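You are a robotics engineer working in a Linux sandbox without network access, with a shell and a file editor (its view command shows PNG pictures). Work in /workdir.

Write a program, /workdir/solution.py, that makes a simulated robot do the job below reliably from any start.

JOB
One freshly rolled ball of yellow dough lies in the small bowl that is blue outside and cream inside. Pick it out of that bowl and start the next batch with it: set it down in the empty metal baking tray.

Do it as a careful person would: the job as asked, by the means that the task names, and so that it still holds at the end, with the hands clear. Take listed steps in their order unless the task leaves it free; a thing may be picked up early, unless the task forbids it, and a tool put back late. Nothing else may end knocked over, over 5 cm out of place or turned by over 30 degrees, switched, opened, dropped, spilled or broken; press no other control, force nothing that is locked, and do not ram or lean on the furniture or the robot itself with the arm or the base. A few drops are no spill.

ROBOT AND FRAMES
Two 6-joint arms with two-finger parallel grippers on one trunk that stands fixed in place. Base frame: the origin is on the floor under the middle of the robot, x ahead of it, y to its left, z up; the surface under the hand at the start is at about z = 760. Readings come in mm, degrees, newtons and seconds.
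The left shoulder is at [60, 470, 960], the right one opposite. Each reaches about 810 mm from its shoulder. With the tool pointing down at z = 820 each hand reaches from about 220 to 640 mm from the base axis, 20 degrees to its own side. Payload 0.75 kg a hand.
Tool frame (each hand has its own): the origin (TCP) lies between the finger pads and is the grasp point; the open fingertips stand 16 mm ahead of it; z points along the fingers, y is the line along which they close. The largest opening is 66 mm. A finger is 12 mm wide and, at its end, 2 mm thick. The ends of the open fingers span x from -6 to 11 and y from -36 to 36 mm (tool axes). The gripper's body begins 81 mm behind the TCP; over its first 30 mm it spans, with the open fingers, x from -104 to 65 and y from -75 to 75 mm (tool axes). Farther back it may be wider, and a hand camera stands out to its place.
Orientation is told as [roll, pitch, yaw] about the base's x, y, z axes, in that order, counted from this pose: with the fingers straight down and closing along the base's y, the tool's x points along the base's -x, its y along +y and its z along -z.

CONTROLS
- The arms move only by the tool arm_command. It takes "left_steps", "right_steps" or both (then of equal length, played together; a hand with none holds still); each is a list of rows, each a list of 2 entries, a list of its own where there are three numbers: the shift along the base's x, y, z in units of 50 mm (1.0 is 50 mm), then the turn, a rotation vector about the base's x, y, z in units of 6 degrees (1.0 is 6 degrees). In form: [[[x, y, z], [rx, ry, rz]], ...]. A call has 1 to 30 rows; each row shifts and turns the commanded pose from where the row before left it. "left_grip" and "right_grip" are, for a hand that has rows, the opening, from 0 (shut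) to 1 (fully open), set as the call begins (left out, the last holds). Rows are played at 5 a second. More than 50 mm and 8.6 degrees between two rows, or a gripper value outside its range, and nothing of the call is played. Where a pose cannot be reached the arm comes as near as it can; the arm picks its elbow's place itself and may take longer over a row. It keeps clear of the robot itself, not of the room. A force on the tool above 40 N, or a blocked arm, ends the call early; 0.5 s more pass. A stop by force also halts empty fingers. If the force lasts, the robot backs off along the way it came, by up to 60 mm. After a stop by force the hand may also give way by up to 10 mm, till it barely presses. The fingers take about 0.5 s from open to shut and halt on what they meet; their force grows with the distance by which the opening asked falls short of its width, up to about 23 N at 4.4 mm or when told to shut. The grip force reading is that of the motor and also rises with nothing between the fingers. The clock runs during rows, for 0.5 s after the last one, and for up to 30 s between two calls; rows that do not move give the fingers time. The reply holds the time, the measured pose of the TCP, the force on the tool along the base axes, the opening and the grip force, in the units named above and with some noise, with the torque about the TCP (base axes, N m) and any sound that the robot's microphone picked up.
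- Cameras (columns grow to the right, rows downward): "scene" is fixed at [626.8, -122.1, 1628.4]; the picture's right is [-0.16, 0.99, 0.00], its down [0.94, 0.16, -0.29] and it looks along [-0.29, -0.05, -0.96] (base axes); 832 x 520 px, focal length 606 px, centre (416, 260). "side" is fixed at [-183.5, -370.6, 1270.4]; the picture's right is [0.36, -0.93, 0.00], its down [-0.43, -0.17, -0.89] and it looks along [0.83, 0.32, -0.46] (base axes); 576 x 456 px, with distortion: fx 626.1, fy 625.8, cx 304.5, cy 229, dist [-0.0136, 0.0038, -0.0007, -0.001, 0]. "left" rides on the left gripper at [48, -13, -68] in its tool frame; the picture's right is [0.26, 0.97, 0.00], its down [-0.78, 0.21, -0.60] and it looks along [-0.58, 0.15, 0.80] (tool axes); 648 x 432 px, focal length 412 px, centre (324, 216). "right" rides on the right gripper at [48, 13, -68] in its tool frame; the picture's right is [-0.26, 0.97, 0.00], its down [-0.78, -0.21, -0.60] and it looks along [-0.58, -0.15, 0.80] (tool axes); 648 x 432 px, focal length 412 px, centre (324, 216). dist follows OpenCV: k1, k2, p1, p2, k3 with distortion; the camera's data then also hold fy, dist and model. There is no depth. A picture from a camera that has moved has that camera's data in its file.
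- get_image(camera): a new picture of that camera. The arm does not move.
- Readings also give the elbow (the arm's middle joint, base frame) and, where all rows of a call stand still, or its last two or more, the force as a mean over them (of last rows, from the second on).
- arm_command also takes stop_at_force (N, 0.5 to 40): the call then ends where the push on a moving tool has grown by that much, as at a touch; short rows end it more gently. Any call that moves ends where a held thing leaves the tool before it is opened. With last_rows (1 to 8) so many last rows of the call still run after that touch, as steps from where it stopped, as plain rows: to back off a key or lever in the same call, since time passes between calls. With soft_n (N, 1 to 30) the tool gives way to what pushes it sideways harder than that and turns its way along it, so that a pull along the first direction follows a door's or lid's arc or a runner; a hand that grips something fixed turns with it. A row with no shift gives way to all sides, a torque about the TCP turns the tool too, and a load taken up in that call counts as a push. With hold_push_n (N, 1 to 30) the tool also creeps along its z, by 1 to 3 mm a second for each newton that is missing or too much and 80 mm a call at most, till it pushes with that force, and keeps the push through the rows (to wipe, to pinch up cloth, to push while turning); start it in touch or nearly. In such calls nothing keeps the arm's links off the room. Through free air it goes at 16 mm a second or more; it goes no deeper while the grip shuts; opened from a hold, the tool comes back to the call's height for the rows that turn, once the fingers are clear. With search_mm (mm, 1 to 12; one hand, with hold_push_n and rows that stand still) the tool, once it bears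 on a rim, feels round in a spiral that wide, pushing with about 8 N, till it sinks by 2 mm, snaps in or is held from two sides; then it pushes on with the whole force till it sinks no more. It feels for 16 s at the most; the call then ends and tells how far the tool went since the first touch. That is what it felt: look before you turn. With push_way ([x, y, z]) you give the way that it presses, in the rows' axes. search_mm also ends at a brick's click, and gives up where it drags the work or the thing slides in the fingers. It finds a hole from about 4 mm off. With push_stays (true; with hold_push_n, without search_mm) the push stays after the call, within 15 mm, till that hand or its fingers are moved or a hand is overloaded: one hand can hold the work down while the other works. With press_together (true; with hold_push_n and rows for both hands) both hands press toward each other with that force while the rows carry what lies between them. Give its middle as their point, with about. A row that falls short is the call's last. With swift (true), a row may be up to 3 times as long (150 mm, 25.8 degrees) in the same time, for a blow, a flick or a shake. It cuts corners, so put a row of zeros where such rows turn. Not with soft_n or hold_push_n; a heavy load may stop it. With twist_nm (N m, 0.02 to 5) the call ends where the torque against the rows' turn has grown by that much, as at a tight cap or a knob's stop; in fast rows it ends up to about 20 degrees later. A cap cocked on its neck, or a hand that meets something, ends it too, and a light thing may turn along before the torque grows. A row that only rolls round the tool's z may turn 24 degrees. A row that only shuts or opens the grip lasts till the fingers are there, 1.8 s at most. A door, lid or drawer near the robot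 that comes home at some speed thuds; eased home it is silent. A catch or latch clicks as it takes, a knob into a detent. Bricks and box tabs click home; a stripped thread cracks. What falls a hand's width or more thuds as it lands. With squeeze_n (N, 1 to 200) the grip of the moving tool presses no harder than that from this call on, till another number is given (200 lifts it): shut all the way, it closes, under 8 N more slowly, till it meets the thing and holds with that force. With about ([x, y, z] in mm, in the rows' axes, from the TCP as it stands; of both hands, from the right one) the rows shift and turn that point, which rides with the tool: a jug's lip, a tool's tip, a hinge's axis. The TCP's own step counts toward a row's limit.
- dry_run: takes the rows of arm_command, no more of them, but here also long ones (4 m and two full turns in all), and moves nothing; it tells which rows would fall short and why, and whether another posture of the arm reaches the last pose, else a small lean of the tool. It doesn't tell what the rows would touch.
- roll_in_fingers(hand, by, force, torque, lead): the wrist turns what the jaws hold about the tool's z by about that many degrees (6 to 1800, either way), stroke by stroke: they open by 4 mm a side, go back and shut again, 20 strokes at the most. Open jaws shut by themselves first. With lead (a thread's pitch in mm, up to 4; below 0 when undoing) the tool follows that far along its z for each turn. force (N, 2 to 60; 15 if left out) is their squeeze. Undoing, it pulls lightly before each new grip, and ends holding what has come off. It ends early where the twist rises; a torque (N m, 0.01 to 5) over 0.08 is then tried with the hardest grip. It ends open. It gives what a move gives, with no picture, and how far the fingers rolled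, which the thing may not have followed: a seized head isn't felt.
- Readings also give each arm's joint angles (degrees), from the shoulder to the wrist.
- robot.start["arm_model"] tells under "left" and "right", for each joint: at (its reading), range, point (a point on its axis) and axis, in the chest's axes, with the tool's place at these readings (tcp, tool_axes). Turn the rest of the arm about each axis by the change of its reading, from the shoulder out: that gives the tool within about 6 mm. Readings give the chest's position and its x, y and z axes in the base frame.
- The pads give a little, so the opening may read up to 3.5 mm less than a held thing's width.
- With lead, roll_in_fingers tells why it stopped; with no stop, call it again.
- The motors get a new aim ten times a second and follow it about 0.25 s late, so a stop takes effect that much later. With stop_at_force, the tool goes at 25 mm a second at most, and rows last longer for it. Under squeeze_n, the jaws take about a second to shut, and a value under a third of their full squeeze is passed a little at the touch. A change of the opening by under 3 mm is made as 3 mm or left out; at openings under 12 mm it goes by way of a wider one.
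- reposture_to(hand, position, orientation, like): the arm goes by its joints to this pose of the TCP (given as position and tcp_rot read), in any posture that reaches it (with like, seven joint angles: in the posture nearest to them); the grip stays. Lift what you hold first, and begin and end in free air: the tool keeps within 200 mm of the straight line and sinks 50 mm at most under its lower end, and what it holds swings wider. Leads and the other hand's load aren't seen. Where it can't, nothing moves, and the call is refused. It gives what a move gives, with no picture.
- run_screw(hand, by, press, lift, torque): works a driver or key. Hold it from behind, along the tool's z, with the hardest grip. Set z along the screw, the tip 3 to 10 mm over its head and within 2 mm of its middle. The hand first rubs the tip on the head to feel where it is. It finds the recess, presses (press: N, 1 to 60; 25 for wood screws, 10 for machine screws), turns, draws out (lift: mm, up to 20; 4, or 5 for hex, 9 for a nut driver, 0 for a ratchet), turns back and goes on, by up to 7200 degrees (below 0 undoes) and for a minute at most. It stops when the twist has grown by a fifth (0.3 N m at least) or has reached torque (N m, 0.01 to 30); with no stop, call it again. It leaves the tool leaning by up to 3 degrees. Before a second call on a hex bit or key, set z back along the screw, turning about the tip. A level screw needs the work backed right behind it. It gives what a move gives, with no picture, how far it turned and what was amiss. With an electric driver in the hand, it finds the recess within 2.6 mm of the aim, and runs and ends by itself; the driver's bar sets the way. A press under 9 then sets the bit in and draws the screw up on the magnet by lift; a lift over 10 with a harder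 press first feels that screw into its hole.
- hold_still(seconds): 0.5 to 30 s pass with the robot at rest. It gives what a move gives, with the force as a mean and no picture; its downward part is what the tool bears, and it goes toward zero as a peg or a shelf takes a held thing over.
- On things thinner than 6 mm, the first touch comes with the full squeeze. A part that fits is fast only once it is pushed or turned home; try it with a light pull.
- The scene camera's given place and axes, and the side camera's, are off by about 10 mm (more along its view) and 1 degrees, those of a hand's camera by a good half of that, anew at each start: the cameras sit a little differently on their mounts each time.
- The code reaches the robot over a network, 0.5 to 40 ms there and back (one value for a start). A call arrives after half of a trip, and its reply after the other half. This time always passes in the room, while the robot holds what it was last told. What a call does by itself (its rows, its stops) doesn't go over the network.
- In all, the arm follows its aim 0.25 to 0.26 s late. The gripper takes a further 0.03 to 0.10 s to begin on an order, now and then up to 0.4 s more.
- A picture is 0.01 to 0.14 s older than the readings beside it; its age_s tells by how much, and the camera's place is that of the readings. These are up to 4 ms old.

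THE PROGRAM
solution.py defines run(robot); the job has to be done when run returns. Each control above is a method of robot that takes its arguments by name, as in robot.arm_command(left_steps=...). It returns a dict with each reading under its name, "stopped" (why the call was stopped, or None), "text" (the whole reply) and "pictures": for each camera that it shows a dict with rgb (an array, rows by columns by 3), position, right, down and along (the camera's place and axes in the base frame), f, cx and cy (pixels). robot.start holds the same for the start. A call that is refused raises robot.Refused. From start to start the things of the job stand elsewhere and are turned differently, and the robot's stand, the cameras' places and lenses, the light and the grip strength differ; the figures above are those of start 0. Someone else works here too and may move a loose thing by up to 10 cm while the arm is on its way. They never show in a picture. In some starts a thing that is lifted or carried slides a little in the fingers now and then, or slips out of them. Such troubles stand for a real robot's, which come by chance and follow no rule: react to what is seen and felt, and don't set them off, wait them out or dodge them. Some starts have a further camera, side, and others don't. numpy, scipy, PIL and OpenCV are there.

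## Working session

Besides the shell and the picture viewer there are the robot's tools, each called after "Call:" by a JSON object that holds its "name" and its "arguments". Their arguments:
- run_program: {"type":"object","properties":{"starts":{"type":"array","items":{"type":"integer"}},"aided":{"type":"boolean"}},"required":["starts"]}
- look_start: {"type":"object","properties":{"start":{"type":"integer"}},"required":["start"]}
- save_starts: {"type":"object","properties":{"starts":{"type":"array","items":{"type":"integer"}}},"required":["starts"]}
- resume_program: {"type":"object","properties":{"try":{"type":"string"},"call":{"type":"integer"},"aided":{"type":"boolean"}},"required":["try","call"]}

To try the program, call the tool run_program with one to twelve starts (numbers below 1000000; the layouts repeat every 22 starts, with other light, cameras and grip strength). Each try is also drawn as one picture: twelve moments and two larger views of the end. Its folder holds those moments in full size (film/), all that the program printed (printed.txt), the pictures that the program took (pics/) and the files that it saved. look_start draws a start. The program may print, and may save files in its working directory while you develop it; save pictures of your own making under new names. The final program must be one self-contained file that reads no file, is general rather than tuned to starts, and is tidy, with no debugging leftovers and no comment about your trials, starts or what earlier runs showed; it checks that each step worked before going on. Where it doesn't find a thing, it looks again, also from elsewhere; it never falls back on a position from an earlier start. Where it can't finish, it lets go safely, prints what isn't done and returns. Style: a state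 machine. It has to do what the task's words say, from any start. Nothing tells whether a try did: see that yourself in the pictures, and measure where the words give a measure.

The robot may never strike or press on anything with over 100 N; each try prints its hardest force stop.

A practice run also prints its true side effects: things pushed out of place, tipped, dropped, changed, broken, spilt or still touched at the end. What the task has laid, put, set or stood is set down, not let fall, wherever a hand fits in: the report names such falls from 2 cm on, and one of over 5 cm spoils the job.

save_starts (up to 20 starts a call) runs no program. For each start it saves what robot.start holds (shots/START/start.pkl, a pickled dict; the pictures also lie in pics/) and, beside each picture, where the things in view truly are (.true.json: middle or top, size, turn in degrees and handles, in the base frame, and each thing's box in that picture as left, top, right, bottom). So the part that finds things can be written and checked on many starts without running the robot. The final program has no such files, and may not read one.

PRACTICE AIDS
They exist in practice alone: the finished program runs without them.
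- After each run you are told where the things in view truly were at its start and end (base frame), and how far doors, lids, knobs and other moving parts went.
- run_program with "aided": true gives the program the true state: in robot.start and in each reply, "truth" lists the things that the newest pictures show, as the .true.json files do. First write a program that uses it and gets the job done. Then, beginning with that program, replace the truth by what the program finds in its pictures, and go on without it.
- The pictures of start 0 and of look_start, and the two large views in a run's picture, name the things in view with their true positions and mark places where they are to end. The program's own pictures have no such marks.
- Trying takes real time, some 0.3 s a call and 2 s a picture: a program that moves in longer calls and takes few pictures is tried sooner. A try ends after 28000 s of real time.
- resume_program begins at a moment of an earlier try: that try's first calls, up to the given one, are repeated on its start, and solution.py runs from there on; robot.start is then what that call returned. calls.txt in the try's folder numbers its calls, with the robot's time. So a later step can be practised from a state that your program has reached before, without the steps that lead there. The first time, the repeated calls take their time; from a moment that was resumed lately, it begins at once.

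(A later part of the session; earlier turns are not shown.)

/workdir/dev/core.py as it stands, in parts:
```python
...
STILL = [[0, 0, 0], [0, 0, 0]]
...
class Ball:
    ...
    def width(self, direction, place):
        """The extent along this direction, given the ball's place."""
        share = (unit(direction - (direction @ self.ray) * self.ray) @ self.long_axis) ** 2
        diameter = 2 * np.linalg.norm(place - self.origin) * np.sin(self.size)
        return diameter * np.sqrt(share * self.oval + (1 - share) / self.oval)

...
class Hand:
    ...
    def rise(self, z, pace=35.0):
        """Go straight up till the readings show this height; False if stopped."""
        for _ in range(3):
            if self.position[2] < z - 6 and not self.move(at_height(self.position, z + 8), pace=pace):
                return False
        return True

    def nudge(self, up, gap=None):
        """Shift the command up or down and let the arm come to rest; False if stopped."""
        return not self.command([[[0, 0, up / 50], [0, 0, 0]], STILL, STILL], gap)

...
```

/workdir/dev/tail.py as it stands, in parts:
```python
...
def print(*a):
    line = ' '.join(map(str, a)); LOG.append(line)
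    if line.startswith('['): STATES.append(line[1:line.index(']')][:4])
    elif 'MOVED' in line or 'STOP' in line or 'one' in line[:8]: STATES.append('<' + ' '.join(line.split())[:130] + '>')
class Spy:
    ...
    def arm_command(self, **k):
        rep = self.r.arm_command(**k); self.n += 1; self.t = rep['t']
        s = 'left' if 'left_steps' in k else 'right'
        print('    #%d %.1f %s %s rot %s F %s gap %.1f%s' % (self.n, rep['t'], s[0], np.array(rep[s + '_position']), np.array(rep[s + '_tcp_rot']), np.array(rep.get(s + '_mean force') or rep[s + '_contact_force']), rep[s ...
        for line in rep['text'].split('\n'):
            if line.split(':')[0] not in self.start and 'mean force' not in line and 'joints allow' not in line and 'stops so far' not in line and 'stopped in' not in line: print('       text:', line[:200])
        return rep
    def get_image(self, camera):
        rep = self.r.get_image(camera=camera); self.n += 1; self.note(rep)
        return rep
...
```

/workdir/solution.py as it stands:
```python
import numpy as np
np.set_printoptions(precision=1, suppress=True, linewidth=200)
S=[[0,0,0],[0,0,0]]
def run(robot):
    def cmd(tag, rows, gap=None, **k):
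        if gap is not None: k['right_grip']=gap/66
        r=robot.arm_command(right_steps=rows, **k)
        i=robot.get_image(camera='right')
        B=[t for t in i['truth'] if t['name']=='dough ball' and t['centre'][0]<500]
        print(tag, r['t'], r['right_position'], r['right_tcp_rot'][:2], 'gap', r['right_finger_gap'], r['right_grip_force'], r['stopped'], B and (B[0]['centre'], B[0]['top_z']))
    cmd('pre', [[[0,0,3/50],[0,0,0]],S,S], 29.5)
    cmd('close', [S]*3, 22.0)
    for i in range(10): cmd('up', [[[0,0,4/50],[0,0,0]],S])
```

View /tmp/a.png

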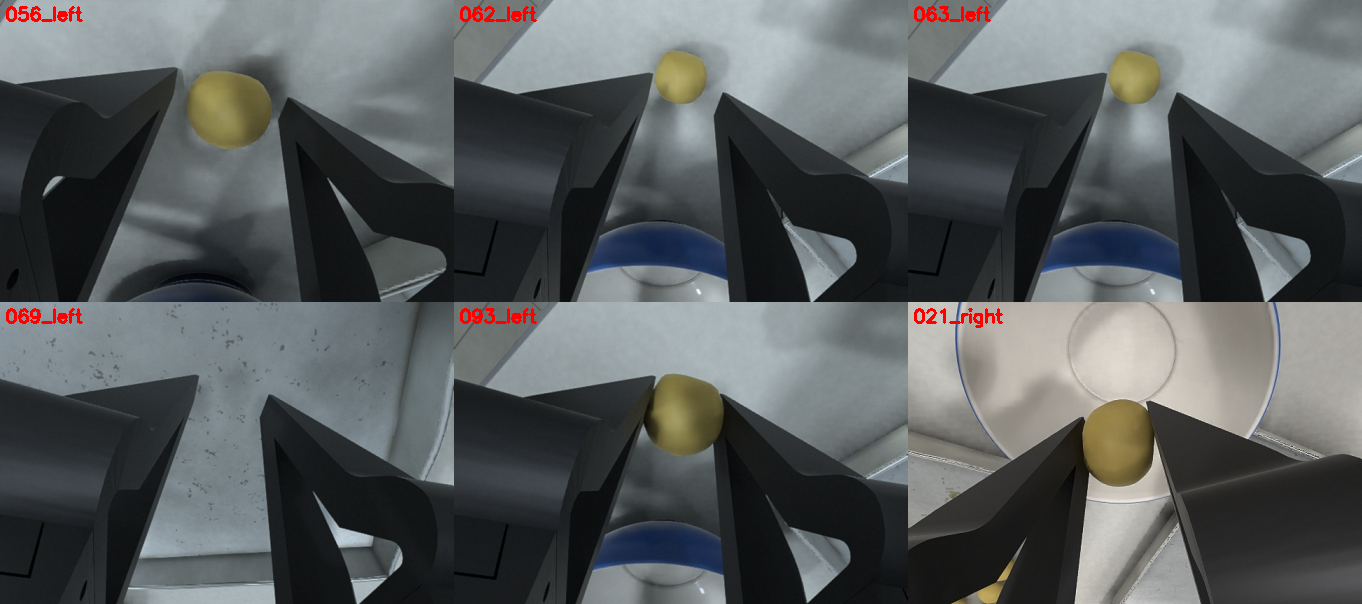

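```bash
cd /workdir && cat > dev/exp_head.py <<'EOF'
import numpy as np
np.set_printoptions(precision=1, suppress=True, linewidth=200)
S=[[0,0,0],[0,0,0]]
def up(mm, dx=0, dy=0, rot=(0,0,0)): return [[dx/50,dy/50,mm/50],[r/6 for r in rot]]
def fast(total, pace):
    count=int(np.ceil(1.35*total/pace)); s=np.sqrt(np.sin(np.pi*(np.arange(count)+0.5)/count)); return [up(total*x) for x in s/s.sum()]
def make(robot, side):
    def cmd(tag, rows, gap=None, **k):
        if gap is not None: k[side+'_grip']=gap/66
        r=robot.arm_command(**{side+'_steps':rows}, **k)
        i=robot.get_image(camera=side); p=np.array(r[side+'_position'])
        B=sorted([t for t in i['truth'] if t['name']=='dough ball'], key=lambda t: np.linalg.norm(p-t['centre']))
        print(tag, r['t'], p, r[side+'_tcp_rot'][:2], 'gap', r[side+'_finger_gap'], r[side+'_grip_force'], r['stopped'], B and (B[0]['centre'], B[0]['top_z']))
    return cmd
EOF
cat dev/exp_head.py > solution.py; cat >> solution.py <<'EOF'
def run(robot):
    cmd=make(robot,'right')
    cmd('pre', [up(3),S,S], 29.5)
    cmd('close', [S]*3, 22.0)
    cmd('up', fast(98,25))
EOF
```

```text
(no output)
```

Call:
{"name": "resume_program", "arguments": {"try": "010_start15", "call": 15, "aided": true}}

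```text
start 15: the program ran to its end; ended at 22 s after 6 calls; force stops 0; side effects: ball is still touched; picture: runs/012_start15/film.png
truly, at the start (base frame, mm): dough ball middle [400.0, -140.0, 778.0]; spare baking tray top [553.0, 132.0, 763.0], turned 89.0 degrees; small bowl middle [400.0, -140.0, 794.0], turned -90.0 degrees; spare baking tray middle [553.0, 132.0, 774.0], turned 89.0 degrees; dough ball middle [650.0, -166.0, 774.0]; dough ball middle [662.0, -210.0, 773.0]; dough ball middle [614.0, -353.0, 773.0]; dough ball middle [661.0, -261.0, 774.0]; dough ball middle [661.0, -305.0, 772.0]; tray of dough balls middle [666.0, -275.0, 774.0], turned -87.0 degrees; dough ball middle [697.0, -206.0, 772.0]; dough ball middle [699.0, -167.0, 774.0]; dough ball middle [661.0, -356.0, 774.0]; dough ball middle [702.0, -247.0, 773.0]; dough ball middle [707.0, -303.0, 773.0]; dough ball middle [740.0, -160.0, 773.0]
truly, at the end (base frame, mm): dough ball middle [396.0, -141.0, 858.0]; spare baking tray top [553.0, 132.0, 763.0], turned 89.0 degrees; small bowl middle [400.0, -140.0, 794.0], turned -90.0 degrees; dough ball middle [650.0, -166.0, 774.0]; dough ball middle [662.0, -210.0, 773.0]; dough ball middle [661.0, -261.0, 774.0]; dough ball middle [614.0, -353.0, 773.0]; tray of dough balls middle [666.0, -275.0, 774.0], turned -87.0 degrees; dough ball middle [699.0, -167.0, 774.0]; dough ball middle [697.0, -206.0, 772.0]; dough ball middle [661.0, -305.0, 772.0]; spare baking tray middle [553.0, 132.0, 774.0], turned 89.0 degrees; dough ball middle [702.0, -247.0, 773.0]; dough ball middle [661.0, -356.0, 774.0]; dough ball middle [740.0, -160.0, 773.0]; dough ball middle [707.0, -303.0, 773.0]
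pre 19.5 [ 401.6 -140.   786.2] [0.0, -0.3] gap 30.0 0.1 None ([400.0, -140.0, 778.0], 791.0)
close 20.6 [ 401.5 -140.   786.2] [0.0, -0.3] gap 22.1 0.6 None ([400.0, -140.0, 778.0], 791.0)
up 22.3 [ 399.4 -142.1  866.4] [-0.1, 1.8] gap 22.0 0.1 None ([396.0, -141.0, 858.0], 872.0)
```

```bash
cd /workdir && cat dev/exp_head.py > solution.py; cat >> solution.py <<'EOF'
def run(robot):
    sign=[1]
    def go(gap=None, n=1, still=False, **k):
        sign[0]*=-1
        rows=[S]*n if still else [up(0.6*sign[0]/n)]*n
        if gap is not None: k['right_grip']=gap/66
        r=robot.arm_command(right_steps=rows, **k)
        return r['t'], r['right_finger_gap']
    for mode in ('still','move','squeeze'):
      for x in (22.0, 21.96, 22.3, 22.6, 23.6, 24.6, 24.8):
        go(40, 3)
        t0,g0=go(round(x)+8, 3)
        out=[]
        for i in range(4):
            k={'squeeze_n':2} if mode=='squeeze' and i==0 else {}
            t,g=go(x if i==0 else None, 1, still=(mode=='still' and i==0), **k)
            out.append('%.1f:%.1f'%(t-t0,g))
        print(mode, x, g0, ' '.join(out))
EOF
```

```text
(no output)
```

Call:
{"name": "run_program", "arguments": {"starts": [12], "aided": true}}

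```text
start 12: the program ran to its end; ended at 123 s after 126 calls; force stops 0; side effects: none; picture: runs/013_start12/film.png
truly, at the start (base frame, mm): dough ball middle [400.0, -140.0, 778.0]; spare baking tray top [541.0, 128.0, 763.0], turned 95.0 degrees; spare baking tray middle [541.0, 128.0, 774.0], turned 95.0 degrees; small bowl middle [400.0, -140.0, 794.0], turned -90.0 degrees; dough ball middle [650.0, -166.0, 774.0]
truly, at the end (base frame, mm): dough ball middle [400.0, -140.0, 778.0]; spare baking tray top [541.0, 128.0, 763.0], turned 95.0 degrees; spare baking tray middle [541.0, 128.0, 774.0], turned 95.0 degrees; small bowl middle [400.0, -140.0, 794.0], turned -90.0 degrees; dough ball middle [650.0, -166.0, 774.0]
still 22.0 30.1 0.9:22.0 1.7:22.0 2.4:22.0 3.1:22.0
still 21.96 30.1 0.9:22.0 1.7:22.0 2.4:22.0 3.2:22.0
still 22.3 30.1 1.0:22.0 1.7:22.0 2.5:22.0 3.2:22.0
still 22.6 31.1 0.7:23.1 1.4:23.1 2.2:23.1 2.9:23.1
still 23.6 31.8 1.1:24.1 1.9:24.1 2.6:24.1 3.3:24.1
still 24.6 32.9 0.9:24.8 1.7:24.8 2.4:24.8 3.1:24.8
still 24.8 32.9 1.0:24.8 1.7:24.8 2.4:24.8 3.2:24.8
move 22.0 30.1 0.9:22.0 1.6:22.0 2.4:22.0 3.1:22.0
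move 21.96 30.1 0.9:22.0 1.7:22.0 2.4:22.0 3.1:22.0
move 22.3 30.1 0.9:22.0 1.7:22.0 2.4:22.0 3.1:22.0
move 22.6 31.1 0.9:23.1 1.7:23.1 2.4:23.1 3.2:23.1
move 23.6 31.8 1.0:24.1 1.7:24.1 2.5:24.1 3.2:24.1
move 24.6 32.9 0.9:24.8 1.6:24.8 2.4:24.8 3.1:24.8
move 24.8 32.9 0.9:24.8 1.7:24.8 2.4:24.8 3.1:24.8
squeeze 22.0 30.1 0.9:21.3 1.7:21.3 2.4:21.3 3.2:21.3
squeeze 21.96 30.4 1.2:20.3 1.9:20.3 2.6:20.3 3.4:20.3
squeeze 22.3 30.4 1.0:23.4 1.7:23.4 2.5:23.4 3.2:23.4
squeeze 22.6 30.4 0.9:23.4 1.6:23.4 2.4:23.4 3.1:23.4
squeeze 23.6 31.1 1.1:22.4 1.9:22.4 2.6:22.4 3.3:22.4
squeeze 24.6 33.2 1.1:23.4 1.9:23.4 2.6:23.4 3.4:23.4
squeeze 24.8 33.2 1.2:23.4 1.9:23.4 2.6:23.4 3.4:23.4
```

```bash
cd /workdir && sed -n 15,19p runs/010_start15/calls.txt | cut -c1-250; cat dev/exp_head.py > solution.py; cat >> solution.py <<'EOF'
def run(robot):
    cmd=make(robot,'right')
    cmd('rest', [S])
    for i in range(7): cmd('up', [up(4),S])
EOF
```

```text
15 18.4 s get_image
16 19.5 s arm_command
17 20.9 s arm_command
18 22.6 s arm_command
19 23.3 s arm_command
```

Call:
{"name": "resume_program", "arguments": {"try": "010_start15", "call": 17, "aided": true}}

```text
start 15: the program ran to its end; ended at 28 s after 16 calls; force stops 0; side effects: ball is still touched; picture: runs/014_start15/film.png
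truly, at the start (base frame, mm): dough ball middle [400.0, -140.0, 778.0]; spare baking tray top [553.0, 132.0, 763.0], turned 89.0 degrees; small bowl middle [400.0, -140.0, 794.0], turned -90.0 degrees; spare baking tray middle [553.0, 132.0, 774.0], turned 89.0 degrees; dough ball middle [650.0, -166.0, 774.0]; dough ball middle [662.0, -210.0, 773.0]; dough ball middle [614.0, -353.0, 773.0]; dough ball middle [661.0, -261.0, 774.0]; dough ball middle [661.0, -305.0, 772.0]; tray of dough balls middle [666.0, -275.0, 774.0], turned -87.0 degrees; dough ball middle [697.0, -206.0, 772.0]; dough ball middle [699.0, -167.0, 774.0]; dough ball middle [661.0, -356.0, 774.0]; dough ball middle [702.0, -247.0, 773.0]; dough ball middle [707.0, -303.0, 773.0]; dough ball middle [740.0, -160.0, 773.0]
truly, at the end (base frame, mm): dough ball middle [397.0, -142.0, 779.0]; spare baking tray top [553.0, 132.0, 763.0], turned 89.0 degrees; small bowl middle [400.0, -140.0, 794.0], turned -90.0 degrees; dough ball middle [650.0, -166.0, 774.0]; dough ball middle [662.0, -210.0, 773.0]; dough ball middle [661.0, -261.0, 774.0]; tray of dough balls middle [666.0, -275.0, 774.0], turned -87.0 degrees; dough ball middle [614.0, -353.0, 773.0]; dough ball middle [699.0, -167.0, 774.0]; dough ball middle [697.0, -206.0, 772.0]; dough ball middle [661.0, -305.0, 772.0]; spare baking tray middle [553.0, 132.0, 774.0], turned 89.0 degrees; dough ball middle [702.0, -247.0, 773.0]; dough ball middle [661.0, -356.0, 774.0]; dough ball middle [740.0, -160.0, 773.0]; dough ball middle [707.0, -303.0, 773.0]
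rest 21.6 [ 401.6 -140.1  786.2] [0.0, -0.3] gap 22.3 0.1 None ([400.0, -140.0, 778.0], 792.0)
up 22.5 [ 400.2 -140.9  786.2] [0.0, 0.1] gap 22.3 0.0 None ([399.0, -140.0, 778.0], 792.0)
up 23.4 [ 399.6 -142.1  786.4] [0.0, 0.6] gap 22.3 0.0 None ([398.0, -141.0, 778.0], 792.0)
up 24.4 [ 397.9 -143.1  786.6] [0.0, 1.1] gap 22.3 0.0 None ([397.0, -142.0, 778.0], 793.0)
up 25.3 [ 396.6 -144.5  786.8] [0.0, 1.6] gap 22.3 0.0 None ([397.0, -143.0, 778.0], 792.0)
up 26.2 [ 396.1 -144.9  790. ] [0.0, 1.8] gap 22.3 0.1 None ([398.0, -142.0, 778.0], 792.0)
up 27.1 [ 396.2 -144.6  792.6] [0.0, 1.9] gap 22.3 0.0 None ([398.0, -141.0, 778.0], 792.0)
up 28.1 [ 396.1 -144.8  796.5] [0.0, 1.9] gap 22.3 0.0 None ([397.0, -142.0, 779.0], 793.0)
```

```bash
cd /workdir && ls runs/014_start15/pics runs/012_start15/pics | tr '\n' ' '; python3 - <<'EOF'
import cv2,glob,numpy as np
a=sorted(glob.glob('runs/014_start15/pics/*_right.png'))
b=sorted(glob.glob('runs/012_start15/pics/*_right.png'))
print(a,b)
ims=[cv2.resize(cv2.imread(f)[90:310,200:420],None,fx=2,fy=2,interpolation=cv2.INTER_CUBIC) for f in (b[-3],b[-2],a[-8])]
cv2.imwrite('/tmp/a.png',np.hstack(ims))
EOF
```

```text
runs/012_start15/pics: 019_right.json 019_right.png 021_right.json 021_right.png 023_right.json 023_right.png 025_right.json 025_right.png  runs/014_start15/pics: 023_right.json 023_right.png 025_right.json 025_right.png 028_right.json 028_right.png 030_right.json 030_right.png 032_right.json 032_right.png 034_right.json 034_right.png 036_right.json 036_right.png 038_right.json 038_right.png ['runs/014_start15/pics/023_right.png', 'runs/014_start15/pics/025_right.png', 'runs/014_start15/pics/028_right.png', 'runs/014_start15/pics/030_right.png', 'runs/014_start15/pics/032_right.png', 'runs/014_start15/pics/034_right.png',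 'runs/014_start15/pics/036_right.png', 'runs/014_start15/pics/038_right.png'] ['runs/012_start15/pics/019_right.png', 'runs/012_start15/pics/021_right.png', 'runs/012_start15/pics/023_right.png', 'runs/012_start15/pics/025_right.png']
```

View /tmp/a.png

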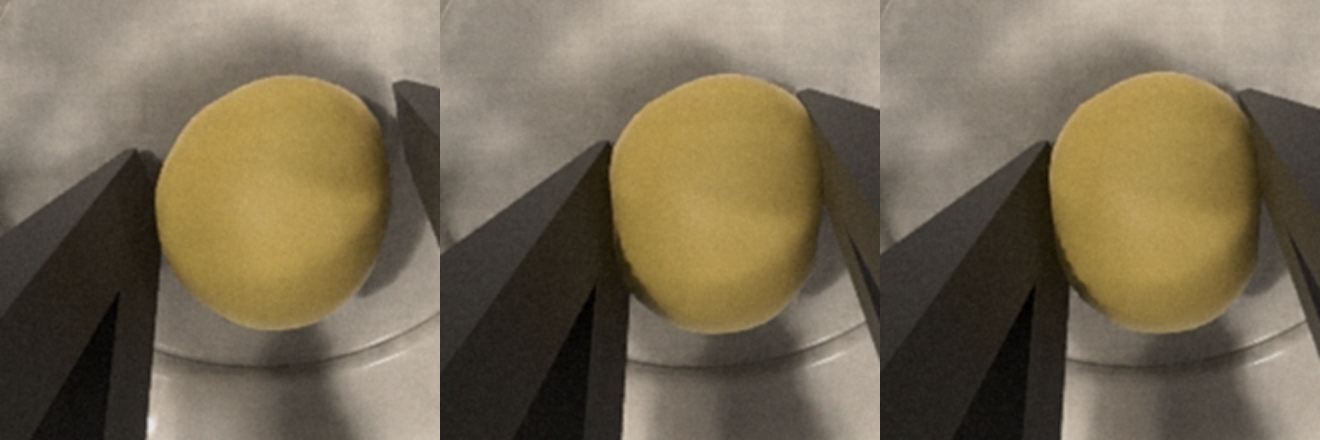

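```bash
cd /workdir && cat dev/exp_head.py > solution.py; cat >> solution.py <<'EOF'
from collections import Counter
def run(robot):
    def go(gap=None, n=3):
        k={} if gap is None else dict(right_grip=gap/66)
        r=robot.arm_command(right_steps=[S]*n, **k)
        return r['t'], r['right_finger_gap'], r['right_grip_force']
    for step in (8, 5, 4, 3):
        C=Counter(); F=[]
        for i in range(25):
            go(40,1)
            t0,g0,_=go(22+step, 1)
            t,g,f=go(22,3)
            C['%.1f:%.1f'%(t-t0,g)]+=1; F.append(f)
        print(step, dict(sorted(C.items())), 'F', np.round([np.mean(F), np.max(F)],2).tolist())
EOF
```

```text
(no output)
```

Call:
{"name": "run_program", "arguments": {"starts": [15,10], "aided": true}}

```text
start 15: the program ran to its end; ended at 301 s after 300 calls; force stops 0; side effects: none; picture: runs/015_start15/film.png
truly, at the start (base frame, mm): dough ball middle [400.0, -140.0, 778.0]; spare baking tray top [553.0, 132.0, 763.0], turned 89.0 degrees; small bowl middle [400.0, -140.0, 794.0], turned -90.0 degrees; spare baking tray middle [553.0, 132.0, 774.0], turned 89.0 degrees; dough ball middle [650.0, -166.0, 774.0]; dough ball middle [662.0, -210.0, 773.0]; dough ball middle [614.0, -353.0, 773.0]; dough ball middle [661.0, -261.0, 774.0]; dough ball middle [661.0, -305.0, 772.0]; tray of dough balls middle [666.0, -275.0, 774.0], turned -87.0 degrees; dough ball middle [697.0, -206.0, 772.0]; dough ball middle [699.0, -167.0, 774.0]; dough ball middle [661.0, -356.0, 774.0]; dough ball middle [702.0, -247.0, 773.0]; dough ball middle [707.0, -303.0, 773.0]; dough ball middle [740.0, -160.0, 773.0]
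truly, at the end (base frame, mm): dough ball middle [400.0, -140.0, 778.0]; spare baking tray top [553.0, 132.0, 763.0], turned 89.0 degrees; small bowl middle [400.0, -140.0, 794.0], turned -90.0 degrees; spare baking tray middle [553.0, 132.0, 774.0], turned 89.0 degrees; dough ball middle [650.0, -166.0, 774.0]; dough ball middle [662.0, -210.0, 773.0]; dough ball middle [614.0, -353.0, 773.0]; dough ball middle [661.0, -261.0, 774.0]; dough ball middle [661.0, -305.0, 772.0]; tray of dough balls middle [666.0, -275.0, 774.0], turned -87.0 degrees; dough ball middle [697.0, -206.0, 772.0]; dough ball middle [699.0, -167.0, 774.0]; dough ball middle [661.0, -356.0, 774.0]; dough ball middle [702.0, -247.0, 773.0]; dough ball middle [707.0, -303.0, 773.0]; dough ball middle [673.0, -403.0, 774.0]
8 {'1.1:22.0': 6, '1.3:22.0': 15, '1.4:22.0': 4} F [0.08, 0.2]
5 {'1.1:22.0': 8, '1.3:22.0': 14, '1.4:22.0': 2, '1.5:22.0': 1} F [0.06, 0.2]
4 {'1.1:22.0': 7, '1.3:22.0': 14, '1.4:22.0': 3, '1.5:22.0': 1} F [0.05, 0.2]
3 {'1.1:22.0': 21, '1.2:22.0': 4} F [0.06, 0.2]

start 10: the program ran to its end; ended at 302 s after 300 calls; force stops 0; side effects: none; picture: runs/015_start10/film.png
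truly, at the start (base frame, mm): dough ball middle [450.0, -90.0, 778.0]; spare baking tray top [591.0, 157.0, 763.0], turned -178.0 degrees; small bowl middle [450.0, -90.0, 794.0], turned -90.0 degrees; dough ball middle [664.0, -303.0, 773.0]; dough ball middle [700.0, -116.0, 774.0]; spare baking tray middle [591.0, 157.0, 774.0], turned -178.0 degrees; dough ball middle [712.0, -160.0, 773.0]; dough ball middle [711.0, -211.0, 774.0]; dough ball middle [711.0, -255.0, 772.0]; tray of dough balls middle [716.0, -225.0, 774.0], turned -87.0 degrees; dough ball middle [711.0, -306.0, 774.0]; dough ball middle [747.0, -156.0, 772.0]; dough ball middle [749.0, -117.0, 774.0]; dough ball middle [752.0, -197.0, 773.0]; dough ball middle [757.0, -253.0, 773.0]; dough ball middle [723.0, -353.0, 774.0]
truly, at the end (base frame, mm): dough ball middle [450.0, -90.0, 778.0]; spare baking tray top [591.0, 157.0, 763.0], turned -178.0 degrees; small bowl middle [450.0, -90.0, 794.0], turned -90.0 degrees; dough ball middle [664.0, -303.0, 773.0]; dough ball middle [700.0, -116.0, 774.0]; spare baking tray middle [591.0, 157.0, 774.0], turned -178.0 degrees; dough ball middle [712.0, -160.0, 773.0]; dough ball middle [711.0, -211.0, 774.0]; dough ball middle [711.0, -255.0, 772.0]; tray of dough balls middle [716.0, -225.0, 774.0], turned -87.0 degrees; dough ball middle [711.0, -306.0, 774.0]; dough ball middle [747.0, -156.0, 772.0]; dough ball middle [749.0, -117.0, 774.0]; dough ball middle [752.0, -197.0, 773.0]; dough ball middle [757.0, -253.0, 773.0]; dough ball middle [723.0, -353.0, 774.0]
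8 {'1.1:22.0': 10, '1.2:22.0': 1, '1.3:22.0': 11, '1.4:22.0': 3} F [0.06, 0.2]
5 {'1.1:22.0': 7, '1.2:22.0': 2, '1.3:22.0': 14, '1.4:22.0': 2} F [0.06, 0.1]
4 {'1.1:22.0': 6, '1.3:22.0': 15, '1.4:22.0': 2, '1.6:22.0': 2} F [0.03, 0.2]
3 {'1.1:22.0': 22, '1.2:22.0': 3} F [0.08, 0.3]
```

```bash
cd /workdir && cat dev/core.py > solution.py; cat >> solution.py <<'EOF'
class Rig(Job):
    def grasp(self):
        h=self.hand; s=h.side; R=self.robot
        def go(gap=None, rows=[STILL]):
            k={} if gap is None else {s+'_grip':gap/66}
            r=R.arm_command(**{s+'_steps':rows}, **k)
            return r['t'], r[s+'_finger_gap'], r[s+'_grip_force']
        w=self.outline.width(h.rotation[:,1], self.ball)
        h.nudge(3.0)
        target=round(w-3.5); flip=int(self.ball[0]*10)%2; out=['w%.1f'%w]
        for i in range(5):
            step=(3,8)[(i+flip)%2]
            go(36); t0,_,_=go(target+step)
            t,g,f=go(target,[STILL]*3)
            rs=[go() for _ in range(5)]
            out.append('s%d %d>%.1f/%.1f %.1fs F%.2f|'%(step,target,g,rs[-1][1],t-t0,np.mean([f]+[r[2] for r in rs])))
            target-=2
        print(' '.join(out)); go(36); h.rise(880)
def run(robot): Rig(robot).run()
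EOF
```

```text
(no output)
```

Call:
{"name": "run_program", "arguments": {"starts": [22,23,24,25,26,27,28,29], "aided": true}}

```text
start 22: the program ran to its end; ended at 72 s after 57 calls; force stops 0; side effects: none; picture: runs/016_start22/film.png
truly, at the start (base frame, mm): dough ball middle [400.0, -340.0, 778.0]; spare baking tray top [531.0, -28.0, 763.0], turned 86.0 degrees; small bowl middle [400.0, -340.0, 794.0], turned -90.0 degrees; spare baking tray middle [531.0, -28.0, 774.0], turned 86.0 degrees; dough ball middle [650.0, -366.0, 774.0]; dough ball middle [662.0, -409.0, 773.0]; dough ball middle [614.0, -552.0, 773.0]; dough ball middle [661.0, -461.0, 774.0]
truly, at the end (base frame, mm): dough ball middle [400.0, -340.0, 778.0]; spare baking tray top [531.0, -28.0, 763.0], turned 86.0 degrees; small bowl middle [400.0, -340.0, 794.0], turned -90.0 degrees; dough ball middle [650.0, -366.0, 774.0]; dough ball middle [662.0, -409.0, 773.0]; dough ball middle [661.0, -461.0, 774.0]; dough ball middle [699.0, -367.0, 774.0]; dough ball middle [614.0, -552.0, 773.0]; tray of dough balls middle [666.0, -474.0, 774.0], turned -87.0 degrees; dough ball middle [697.0, -406.0, 772.0]; dough ball middle [661.0, -505.0, 772.0]; dough ball middle [702.0, -447.0, 773.0]; dough ball middle [661.0, -555.0, 774.0]; spare baking tray middle [531.0, -28.0, 774.0], turned 86.0 degrees; dough ball middle [740.0, -360.0, 773.0]; dough ball middle [707.0, -503.0, 773.0]
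truly, parts that move: countertop oven timer dial turns from 0 (shut) to 270 (open) degrees: 0 at the start, 0 to 0 on the way, 0 at the end; countertop oven temperature dial turns from 0 (shut) to 270 (open) degrees: 0 at the start, 0 to 0 on the way, 0 at the end
w25.4 s3 22>23.1/23.1 1.8s F0.07| s8 20>20.3/20.3 5.9s F0.30| s3 18>16.4/16.4 1.3s F0.35| s8 16>16.4/16.4 5.9s F0.25| s3 14>12.7/12.5 1.3s F0.88|

start 23: the program ran to its end; ended at 61 s after 56 calls; force stops 0; side effects: none; picture: runs/016_start23/film.png
truly, at the start (base frame, mm): dough ball middle [400.0, -340.0, 778.0]; spare baking tray top [530.0, -24.0, 763.0], turned -12.0 degrees; small bowl middle [400.0, -340.0, 794.0], turned -90.0 degrees; dough ball middle [650.0, -366.0, 774.0]; spare baking tray middle [530.0, -24.0, 774.0], turned -12.0 degrees; dough ball middle [662.0, -410.0, 773.0]; dough ball middle [661.0, -461.0, 774.0]; dough ball middle [614.0, -553.0, 773.0]; dough ball middle [661.0, -505.0, 772.0]; tray of dough balls middle [666.0, -475.0, 774.0], turned -87.0 degrees; dough ball middle [697.0, -406.0, 772.0]; dough ball middle [699.0, -367.0, 774.0]; dough ball middle [702.0, -447.0, 773.0]; dough ball middle [661.0, -556.0, 774.0]; dough ball middle [707.0, -503.0, 773.0]; dough ball middle [740.0, -360.0, 773.0]
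truly, at the end (base frame, mm): dough ball middle [397.0, -338.0, 778.0]; spare baking tray top [530.0, -24.0, 763.0], turned -12.0 degrees; small bowl middle [393.0, -331.0, 794.0], turned -91.0 degrees; dough ball middle [650.0, -366.0, 774.0]; dough ball middle [662.0, -410.0, 773.0]; dough ball middle [661.0, -461.0, 774.0]; dough ball middle [614.0, -553.0, 773.0]; tray of dough balls middle [666.0, -475.0, 774.0], turned -87.0 degrees; dough ball middle [699.0, -367.0, 774.0]; dough ball middle [697.0, -406.0, 772.0]; dough ball middle [661.0, -505.0, 772.0]; dough ball middle [702.0, -447.0, 773.0]; dough ball middle [661.0, -556.0, 774.0]; dough ball middle [740.0, -360.0, 773.0]; spare baking tray middle [530.0, -24.0, 774.0], turned -12.0 degrees; dough ball middle [707.0, -503.0, 773.0]
w25.9 s3 22>21.1/21.1 1.3s F0.35| s8 20>20.1/20.1 1.1s F0.33| s3 18>17.1/17.1 1.3s F0.25| s8 16>16.4/16.4 6.0s F0.37| s3 14>13.3/13.3 1.3s F0.80|

start 24: the program ran to its end; ended at 56 s after 59 calls; force stops 0; side effects: small bowl was pushed out of place; small bowl is still touched; picture: runs/016_start24/film.png
truly, at the start (base frame, mm): dough ball middle [400.0, -140.0, 778.0]; spare baking tray top [543.0, 151.0, 763.0], turned -8.0 degrees; small bowl middle [400.0, -140.0, 794.0], turned -90.0 degrees; dough ball middle [650.0, -166.0, 774.0]; spare baking tray middle [543.0, 151.0, 774.0], turned -8.0 degrees; dough ball middle [662.0, -210.0, 773.0]; dough ball middle [661.0, -261.0, 774.0]; dough ball middle [699.0, -167.0, 774.0]; dough ball middle [614.0, -353.0, 773.0]; dough ball middle [697.0, -206.0, 772.0]; tray of dough balls middle [666.0, -275.0, 774.0], turned -87.0 degrees; dough ball middle [661.0, -305.0, 772.0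]; dough ball middle [702.0, -247.0, 773.0]
truly, at the end (base frame, mm): dough ball middle [408.0, -138.0, 877.0]; spare baking tray top [543.0, 151.0, 763.0], turned -8.0 degrees; small bowl middle [402.0, -126.0, 892.0], turned -108.0 degrees; dough ball middle [650.0, -166.0, 774.0]; dough ball middle [662.0, -210.0, 773.0]; dough ball middle [661.0, -261.0, 774.0]; dough ball middle [614.0, -353.0, 773.0]; tray of dough balls middle [666.0, -275.0, 774.0], turned -87.0 degrees; dough ball middle [699.0, -167.0, 774.0]; dough ball middle [697.0, -206.0, 772.0]; dough ball middle [661.0, -305.0, 772.0]; dough ball middle [702.0, -247.0, 773.0]; spare baking tray middle [543.0, 151.0, 774.0], turned -8.0 degrees; dough ball middle [661.0, -356.0, 774.0]; dough ball middle [740.0, -160.0, 773.0]; dough ball middle [707.0, -303.0, 773.0]
w26.0 s8 23>23.1/23.1 1.1s F0.23| s3 21>22.0/22.0 1.3s F0.07| s8 19>18.9/18.9 1.1s F0.23| s3 17>15.7/15.7 1.3s F0.32| s8 15>13.3/16.1 1.3s F0.45|

start 25: the program ran to its end; ended at 57 s after 57 calls; force stops 0; side effects: none; picture: runs/016_start25/film.png
truly, at the start (base frame, mm): dough ball middle [400.0, -140.0, 778.0]; spare baking tray top [622.0, 242.0, 763.0], turned 90.0 degrees; small bowl middle [400.0, -140.0, 794.0], turned -90.0 degrees; dough ball middle [650.0, -166.0, 774.0]; spare baking tray middle [622.0, 242.0, 774.0], turned 90.0 degrees; dough ball middle [662.0, -210.0, 773.0]
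truly, at the end (base frame, mm): dough ball middle [396.0, -141.0, 778.0]; spare baking tray top [622.0, 242.0, 763.0], turned 90.0 degrees; small bowl middle [405.0, -148.0, 794.0], turned -88.0 degrees; dough ball middle [650.0, -166.0, 774.0]; dough ball middle [662.0, -210.0, 773.0]; dough ball middle [661.0, -261.0, 774.0]; dough ball middle [699.0, -167.0, 774.0]; dough ball middle [614.0, -353.0, 773.0]; tray of dough balls middle [666.0, -275.0, 774.0], turned -87.0 degrees; dough ball middle [697.0, -206.0, 772.0]; dough ball middle [661.0, -305.0, 772.0]; dough ball middle [702.0, -247.0, 773.0]; dough ball middle [661.0, -356.0, 774.0]; dough ball middle [740.0, -160.0, 773.0]; dough ball middle [707.0, -303.0, 773.0]; dough ball middle [752.0, -201.0, 774.0]
truly, parts that move: countertop oven timer dial turns from 0 (shut) to 270 (open) degrees: 0 at the start, 0 to 0 on the way, 0 at the end
w26.4 s3 23>23.1/23.1 1.2s F0.18| s8 21>21.1/21.1 1.6s F0.35| s3 19>17.4/20.2 1.3s F0.35| s8 17>16.9/16.9 1.3s F0.38| s3 15>13.4/13.2 1.3s F0.68|

start 26: the program ran to its end; ended at 71 s after 59 calls; force stops 0; side effects: none; picture: runs/016_start26/film.png
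truly, at the start (base frame, mm): dough ball middle [400.0, -140.0, 778.0]; spare baking tray top [546.0, 249.0, 763.0], turned -103.0 degrees; small bowl middle [400.0, -140.0, 794.0], turned -90.0 degrees; spare baking tray middle [546.0, 249.0, 774.0], turned -103.0 degrees; dough ball middle [650.0, -166.0, 774.0]; dough ball middle [662.0, -209.0, 773.0]; dough ball middle [661.0, -261.0, 774.0]; dough ball middle [699.0, -167.0, 774.0]; dough ball middle [697.0, -206.0, 772.0]; tray of dough balls middle [666.0, -274.0, 774.0], turned -87.0 degrees; dough ball middle [614.0, -352.0, 773.0]
truly, at the end (base frame, mm): dough ball middle [405.0, -143.0, 778.0]; spare baking tray top [546.0, 249.0, 763.0], turned -103.0 degrees; small bowl middle [405.0, -147.0, 794.0], turned -90.0 degrees; dough ball middle [650.0, -166.0, 774.0]; dough ball middle [662.0, -209.0, 773.0]; dough ball middle [661.0, -261.0, 774.0]; dough ball middle [614.0, -352.0, 773.0]; dough ball middle [699.0, -167.0, 774.0]; tray of dough balls middle [666.0, -274.0, 774.0], turned -87.0 degrees; dough ball middle [697.0, -206.0, 772.0]; dough ball middle [661.0, -305.0, 772.0]; dough ball middle [702.0, -247.0, 773.0]; dough ball middle [661.0, -355.0, 774.0]; dough ball middle [740.0, -160.0, 773.0]; dough ball middle [707.0, -303.0, 773.0]; dough ball middle [752.0, -201.0, 774.0]
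truly, parts that move: countertop oven timer dial turns from 0 (shut) to 270 (open) degrees: 0 at the start, 0 to 0 on the way, 0 at the end
w25.1 s3 22>23.0/23.0 1.8s F0.02| s8 20>20.2/20.2 1.1s F0.17| s3 18>16.2/16.2 1.3s F0.38| s8 16>16.5/16.5 5.9s F0.23| s3 14>12.6/12.3 1.3s F0.33|

start 27: the program ran to its end; ended at 63 s after 59 calls; force stops 0; side effects: none; picture: runs/016_start27/film.png
truly, at the start (base frame, mm): dough ball middle [400.0, -140.0, 778.0]; spare baking tray top [535.0, 143.0, 763.0], turned 5.0 degrees; small bowl middle [400.0, -140.0, 794.0], turned -90.0 degrees; spare baking tray middle [535.0, 143.0, 774.0], turned 5.0 degrees; dough ball middle [650.0, -166.0, 774.0]; dough ball middle [662.0, -209.0, 773.0]; dough ball middle [661.0, -261.0, 774.0]; dough ball middle [699.0, -167.0, 774.0]; dough ball middle [614.0, -352.0, 773.0]; dough ball middle [697.0, -206.0, 772.0]; tray of dough balls middle [666.0, -274.0, 774.0], turned -87.0 degrees; dough ball middle [661.0, -305.0, 772.0]; dough ball middle [702.0, -247.0, 773.0]
truly, at the end (base frame, mm): dough ball middle [397.0, -138.0, 778.0]; spare baking tray top [535.0, 143.0, 763.0], turned 5.0 degrees; small bowl middle [392.0, -135.0, 794.0], turned -91.0 degrees; dough ball middle [650.0, -166.0, 774.0]; dough ball middle [662.0, -209.0, 773.0]; dough ball middle [661.0, -261.0, 774.0]; dough ball middle [614.0, -352.0, 773.0]; dough ball middle [699.0, -167.0, 774.0]; tray of dough balls middle [666.0, -274.0, 774.0], turned -87.0 degrees; dough ball middle [697.0, -206.0, 772.0]; dough ball middle [661.0, -305.0, 772.0]; dough ball middle [702.0, -247.0, 773.0]; spare baking tray middle [535.0, 143.0, 774.0], turned 5.0 degrees; dough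 ball middle [661.0, -355.0, 774.0]; dough ball middle [740.0, -160.0, 773.0]; dough ball middle [707.0, -303.0, 773.0]
w26.4 s8 23>23.7/23.7 1.9s F0.05| s3 21>20.8/20.8 1.1s F0.50| s8 19>18.9/18.9 1.3s F0.35| s3 17>17.3/17.3 1.4s F0.03| s8 15>15.4/15.4 6.0s F0.30|

start 28: the program ran to its end; ended at 69 s after 57 calls; force stops 0; side effects: none; picture: runs/016_start28/film.png
truly, at the start (base frame, mm): dough ball middle [400.0, -40.0, 778.0]; spare baking tray top [546.0, 291.0, 763.0], turned 96.0 degrees; small bowl middle [400.0, -40.0, 794.0], turned -90.0 degrees; spare baking tray middle [546.0, 291.0, 774.0], turned 96.0 degrees; dough ball middle [650.0, -66.0, 774.0]; dough ball middle [662.0, -110.0, 773.0]; dough ball middle [614.0, -253.0, 773.0]; dough ball middle [661.0, -161.0, 774.0]; dough ball middle [661.0, -205.0, 772.0]; tray of dough balls middle [666.0, -175.0, 774.0], turned -87.0 degrees; dough ball middle [697.0, -106.0, 772.0]; dough ball middle [699.0, -67.0, 774.0]; dough ball middle [702.0, -147.0, 773.0]; dough ball middle [661.0, -256.0, 774.0]; dough ball middle [707.0, -203.0, 773.0]
truly, at the end (base frame, mm): dough ball middle [399.0, -40.0, 778.0]; spare baking tray top [546.0, 291.0, 763.0], turned 96.0 degrees; small bowl middle [390.0, -35.0, 794.0], turned -91.0 degrees; dough ball middle [650.0, -66.0, 774.0]; dough ball middle [662.0, -110.0, 773.0]; dough ball middle [661.0, -161.0, 774.0]; dough ball middle [699.0, -67.0, 774.0]; tray of dough balls middle [666.0, -175.0, 774.0], turned -87.0 degrees; dough ball middle [614.0, -253.0, 773.0]; dough ball middle [697.0, -106.0, 772.0]; dough ball middle [661.0, -205.0, 772.0]; dough ball middle [702.0, -147.0, 773.0]; dough ball middle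 [661.0, -256.0, 774.0]; dough ball middle [740.0, -60.0, 773.0]; dough ball middle [707.0, -203.0, 773.0]; dough ball middle [752.0, -101.0, 774.0]
truly, parts that move: countertop oven timer dial turns from 0 (shut) to 270 (open) degrees: 0 at the start, 0 to 0 on the way, 0 at the end
w26.7 s8 23>22.9/22.9 1.3s F0.23| s3 21>22.2/22.2 1.8s F0.05| s8 19>19.2/19.2 5.9s F0.20| s3 17>15.5/15.2 1.4s F0.58| s8 15>15.2/15.2 5.9s F0.23|

start 29: the program ran to its end; ended at 56 s after 57 calls; force stops 0; side effects: none; picture: runs/016_start29/film.png
truly, at the start (base frame, mm): dough ball middle [400.0, -240.0, 778.0]; spare baking tray top [534.0, 95.0, 763.0], turned -175.0 degrees; small bowl middle [400.0, -240.0, 794.0], turned -90.0 degrees; dough ball middle [650.0, -266.0, 774.0]; spare baking tray middle [534.0, 95.0, 774.0], turned -175.0 degrees; dough ball middle [662.0, -309.0, 773.0]; dough ball middle [661.0, -361.0, 774.0]; dough ball middle [699.0, -267.0, 774.0]; dough ball middle [614.0, -452.0, 773.0]; tray of dough balls middle [666.0, -374.0, 774.0], turned -87.0 degrees; dough ball middle [697.0, -306.0, 772.0]; dough ball middle [661.0, -405.0, 772.0]; dough ball middle [702.0, -347.0, 773.0]; dough ball middle [661.0, -455.0, 774.0]; dough ball middle [740.0, -260.0, 773.0]; dough ball middle [707.0, -403.0, 773.0]
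truly, at the end (base frame, mm): dough ball middle [400.0, -243.0, 778.0]; spare baking tray top [534.0, 95.0, 763.0], turned -175.0 degrees; small bowl middle [405.0, -251.0, 794.0], turned -86.0 degrees; dough ball middle [650.0, -266.0, 774.0]; dough ball middle [662.0, -309.0, 773.0]; dough ball middle [661.0, -361.0, 774.0]; dough ball middle [614.0, -452.0, 773.0]; dough ball middle [699.0, -267.0, 774.0]; tray of dough balls middle [666.0, -374.0, 774.0], turned -87.0 degrees; dough ball middle [697.0, -306.0, 772.0]; dough ball middle [661.0, -405.0, 772.0]; dough ball middle [702.0, -347.0, 773.0]; dough ball middle [661.0, -455.0, 774.0]; dough ball middle [740.0, -260.0, 773.0]; dough ball middle [707.0, -403.0, 773.0]; dough ball middle [752.0, -301.0, 774.0]
w25.3 s8 22>22.0/22.0 1.3s F0.43| s3 20>20.1/20.1 1.3s F0.07| s8 18>18.3/18.3 1.7s F0.10| s3 16>16.1/15.8 1.1s F0.10| s8 14>13.6/13.6 1.3s F0.17|
```

View /workdir/runs/016_start24/film.png

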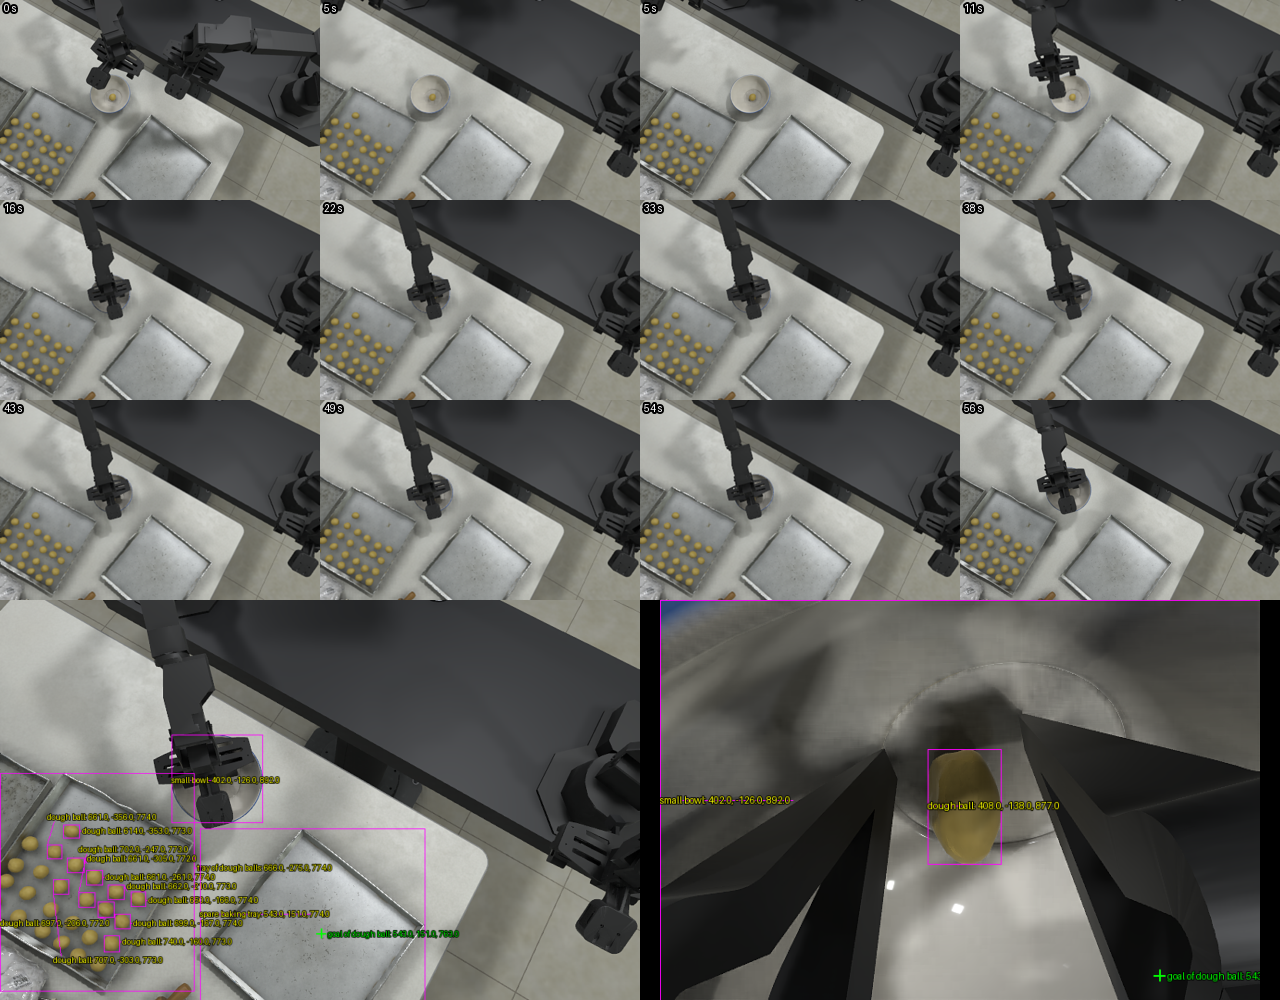

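```bash
cd /workdir && ls runs/016_start24/film runs/016_start24/pics | tr '\n' ' '; cat runs/016_start24/calls.txt | tr '\n' ';' | sed 's/arm_command/a/g; s/get_image/I/g'
```

```text
runs/016_start24/film: 00_0s.png 01_5s.png 02_5s.png 03_11s.png 04_16s.png 05_22s.png 06_33s.png 07_38s.png 08_43s.png 09_49s.png 10_54s.png 11_56s.png  runs/016_start24/pics: 000_left.json 000_left.png 000_right.json 000_right.png 000_scene.json 000_scene.png 000_side.json 000_side.png 004_scene.json 004_scene.png 007_right.json 007_right.png 009_right.json 009_right.png 011_right.json 011_right.png 014_right.json 014_right.png 016_right.json 016_right.png 018_right.json 018_right.png 1 2.6 s a;2 5.3 s a;3 5.3 s I;4 10.7 s a;5 10.7 s I;6 12.8 s a;7 12.8 s I;8 14.2 s a;9 14.2 s I;10 16.4 s a;11 16.4 s I;12 17.8 s a;13 17.8 s I;14 19.1 s a;15 19.1 s I;16 20.3 s a;17 21.0 s a;18 21.7 s a;19 22.8 s a;20 23.5 s a;21 24.2 s a;22 24.9 s a;23 25.6 s a;24 26.3 s a;25 27.2 s a;26 27.9 s a;27 29.2 s a;28 29.9 s a;29 30.6 s a;30 31.3 s a;31 32.0 s a;32 32.7 s a;33 33.6 s a;34 34.3 s a;35 35.4 s a;36 36.1 s a;37 36.8 s a;38 37.5 s a;39 38.2 s a;40 38.9 s a;41 39.8 s a;42 40.7 s a;43 42.0 s a;44 42.7 s a;45 43.4 s a;46 44.1 s a;47 44.8 s a;48 45.5 s a;49 46.4 s a;50 47.3 s a;51 48.6 s a;52 49.3 s a;53 50.0 s a;54 51.2 s a;55 51.9 s a;56 52.6 s a;57 53.8 s a;58 55.0 s a;59 55.8 s a;
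```

```bash
cd /workdir && cat dev/exp_head.py > solution.py; cat >> solution.py <<'EOF'
def run(robot):
    def go(tag, gap=None, rows=[S], look=False):
        k={} if gap is None else {'right_grip':gap/66}
        r=robot.arm_command(right_steps=rows, **k)
        T=''
        if look:
            i=robot.get_image(camera='right')
            T=[t['centre'] for t in i['truth'] if t['name'] in ('dough ball','small bowl') and t['centre'][0]<500]
        print(tag, r['t'], np.array(r['right_position']), r['right_tcp_rot'][:2], 'F', np.array(r.get('right_mean force') or r['right_contact_force']), r['right_finger_gap'], r['right_grip_force'], T)
    print(robot.start['right_position'])
    go('up3', None, [up(3),S,S], True)
    target=23
    for i in range(3):
        step=(8,3)[i%2]
        go('open',36); go('pre',target+step); go('close',target,[S]*3)
        go('s'); go('s',None,[S]*4,True)
        target-=2
EOF
```

```text
(no output)
```

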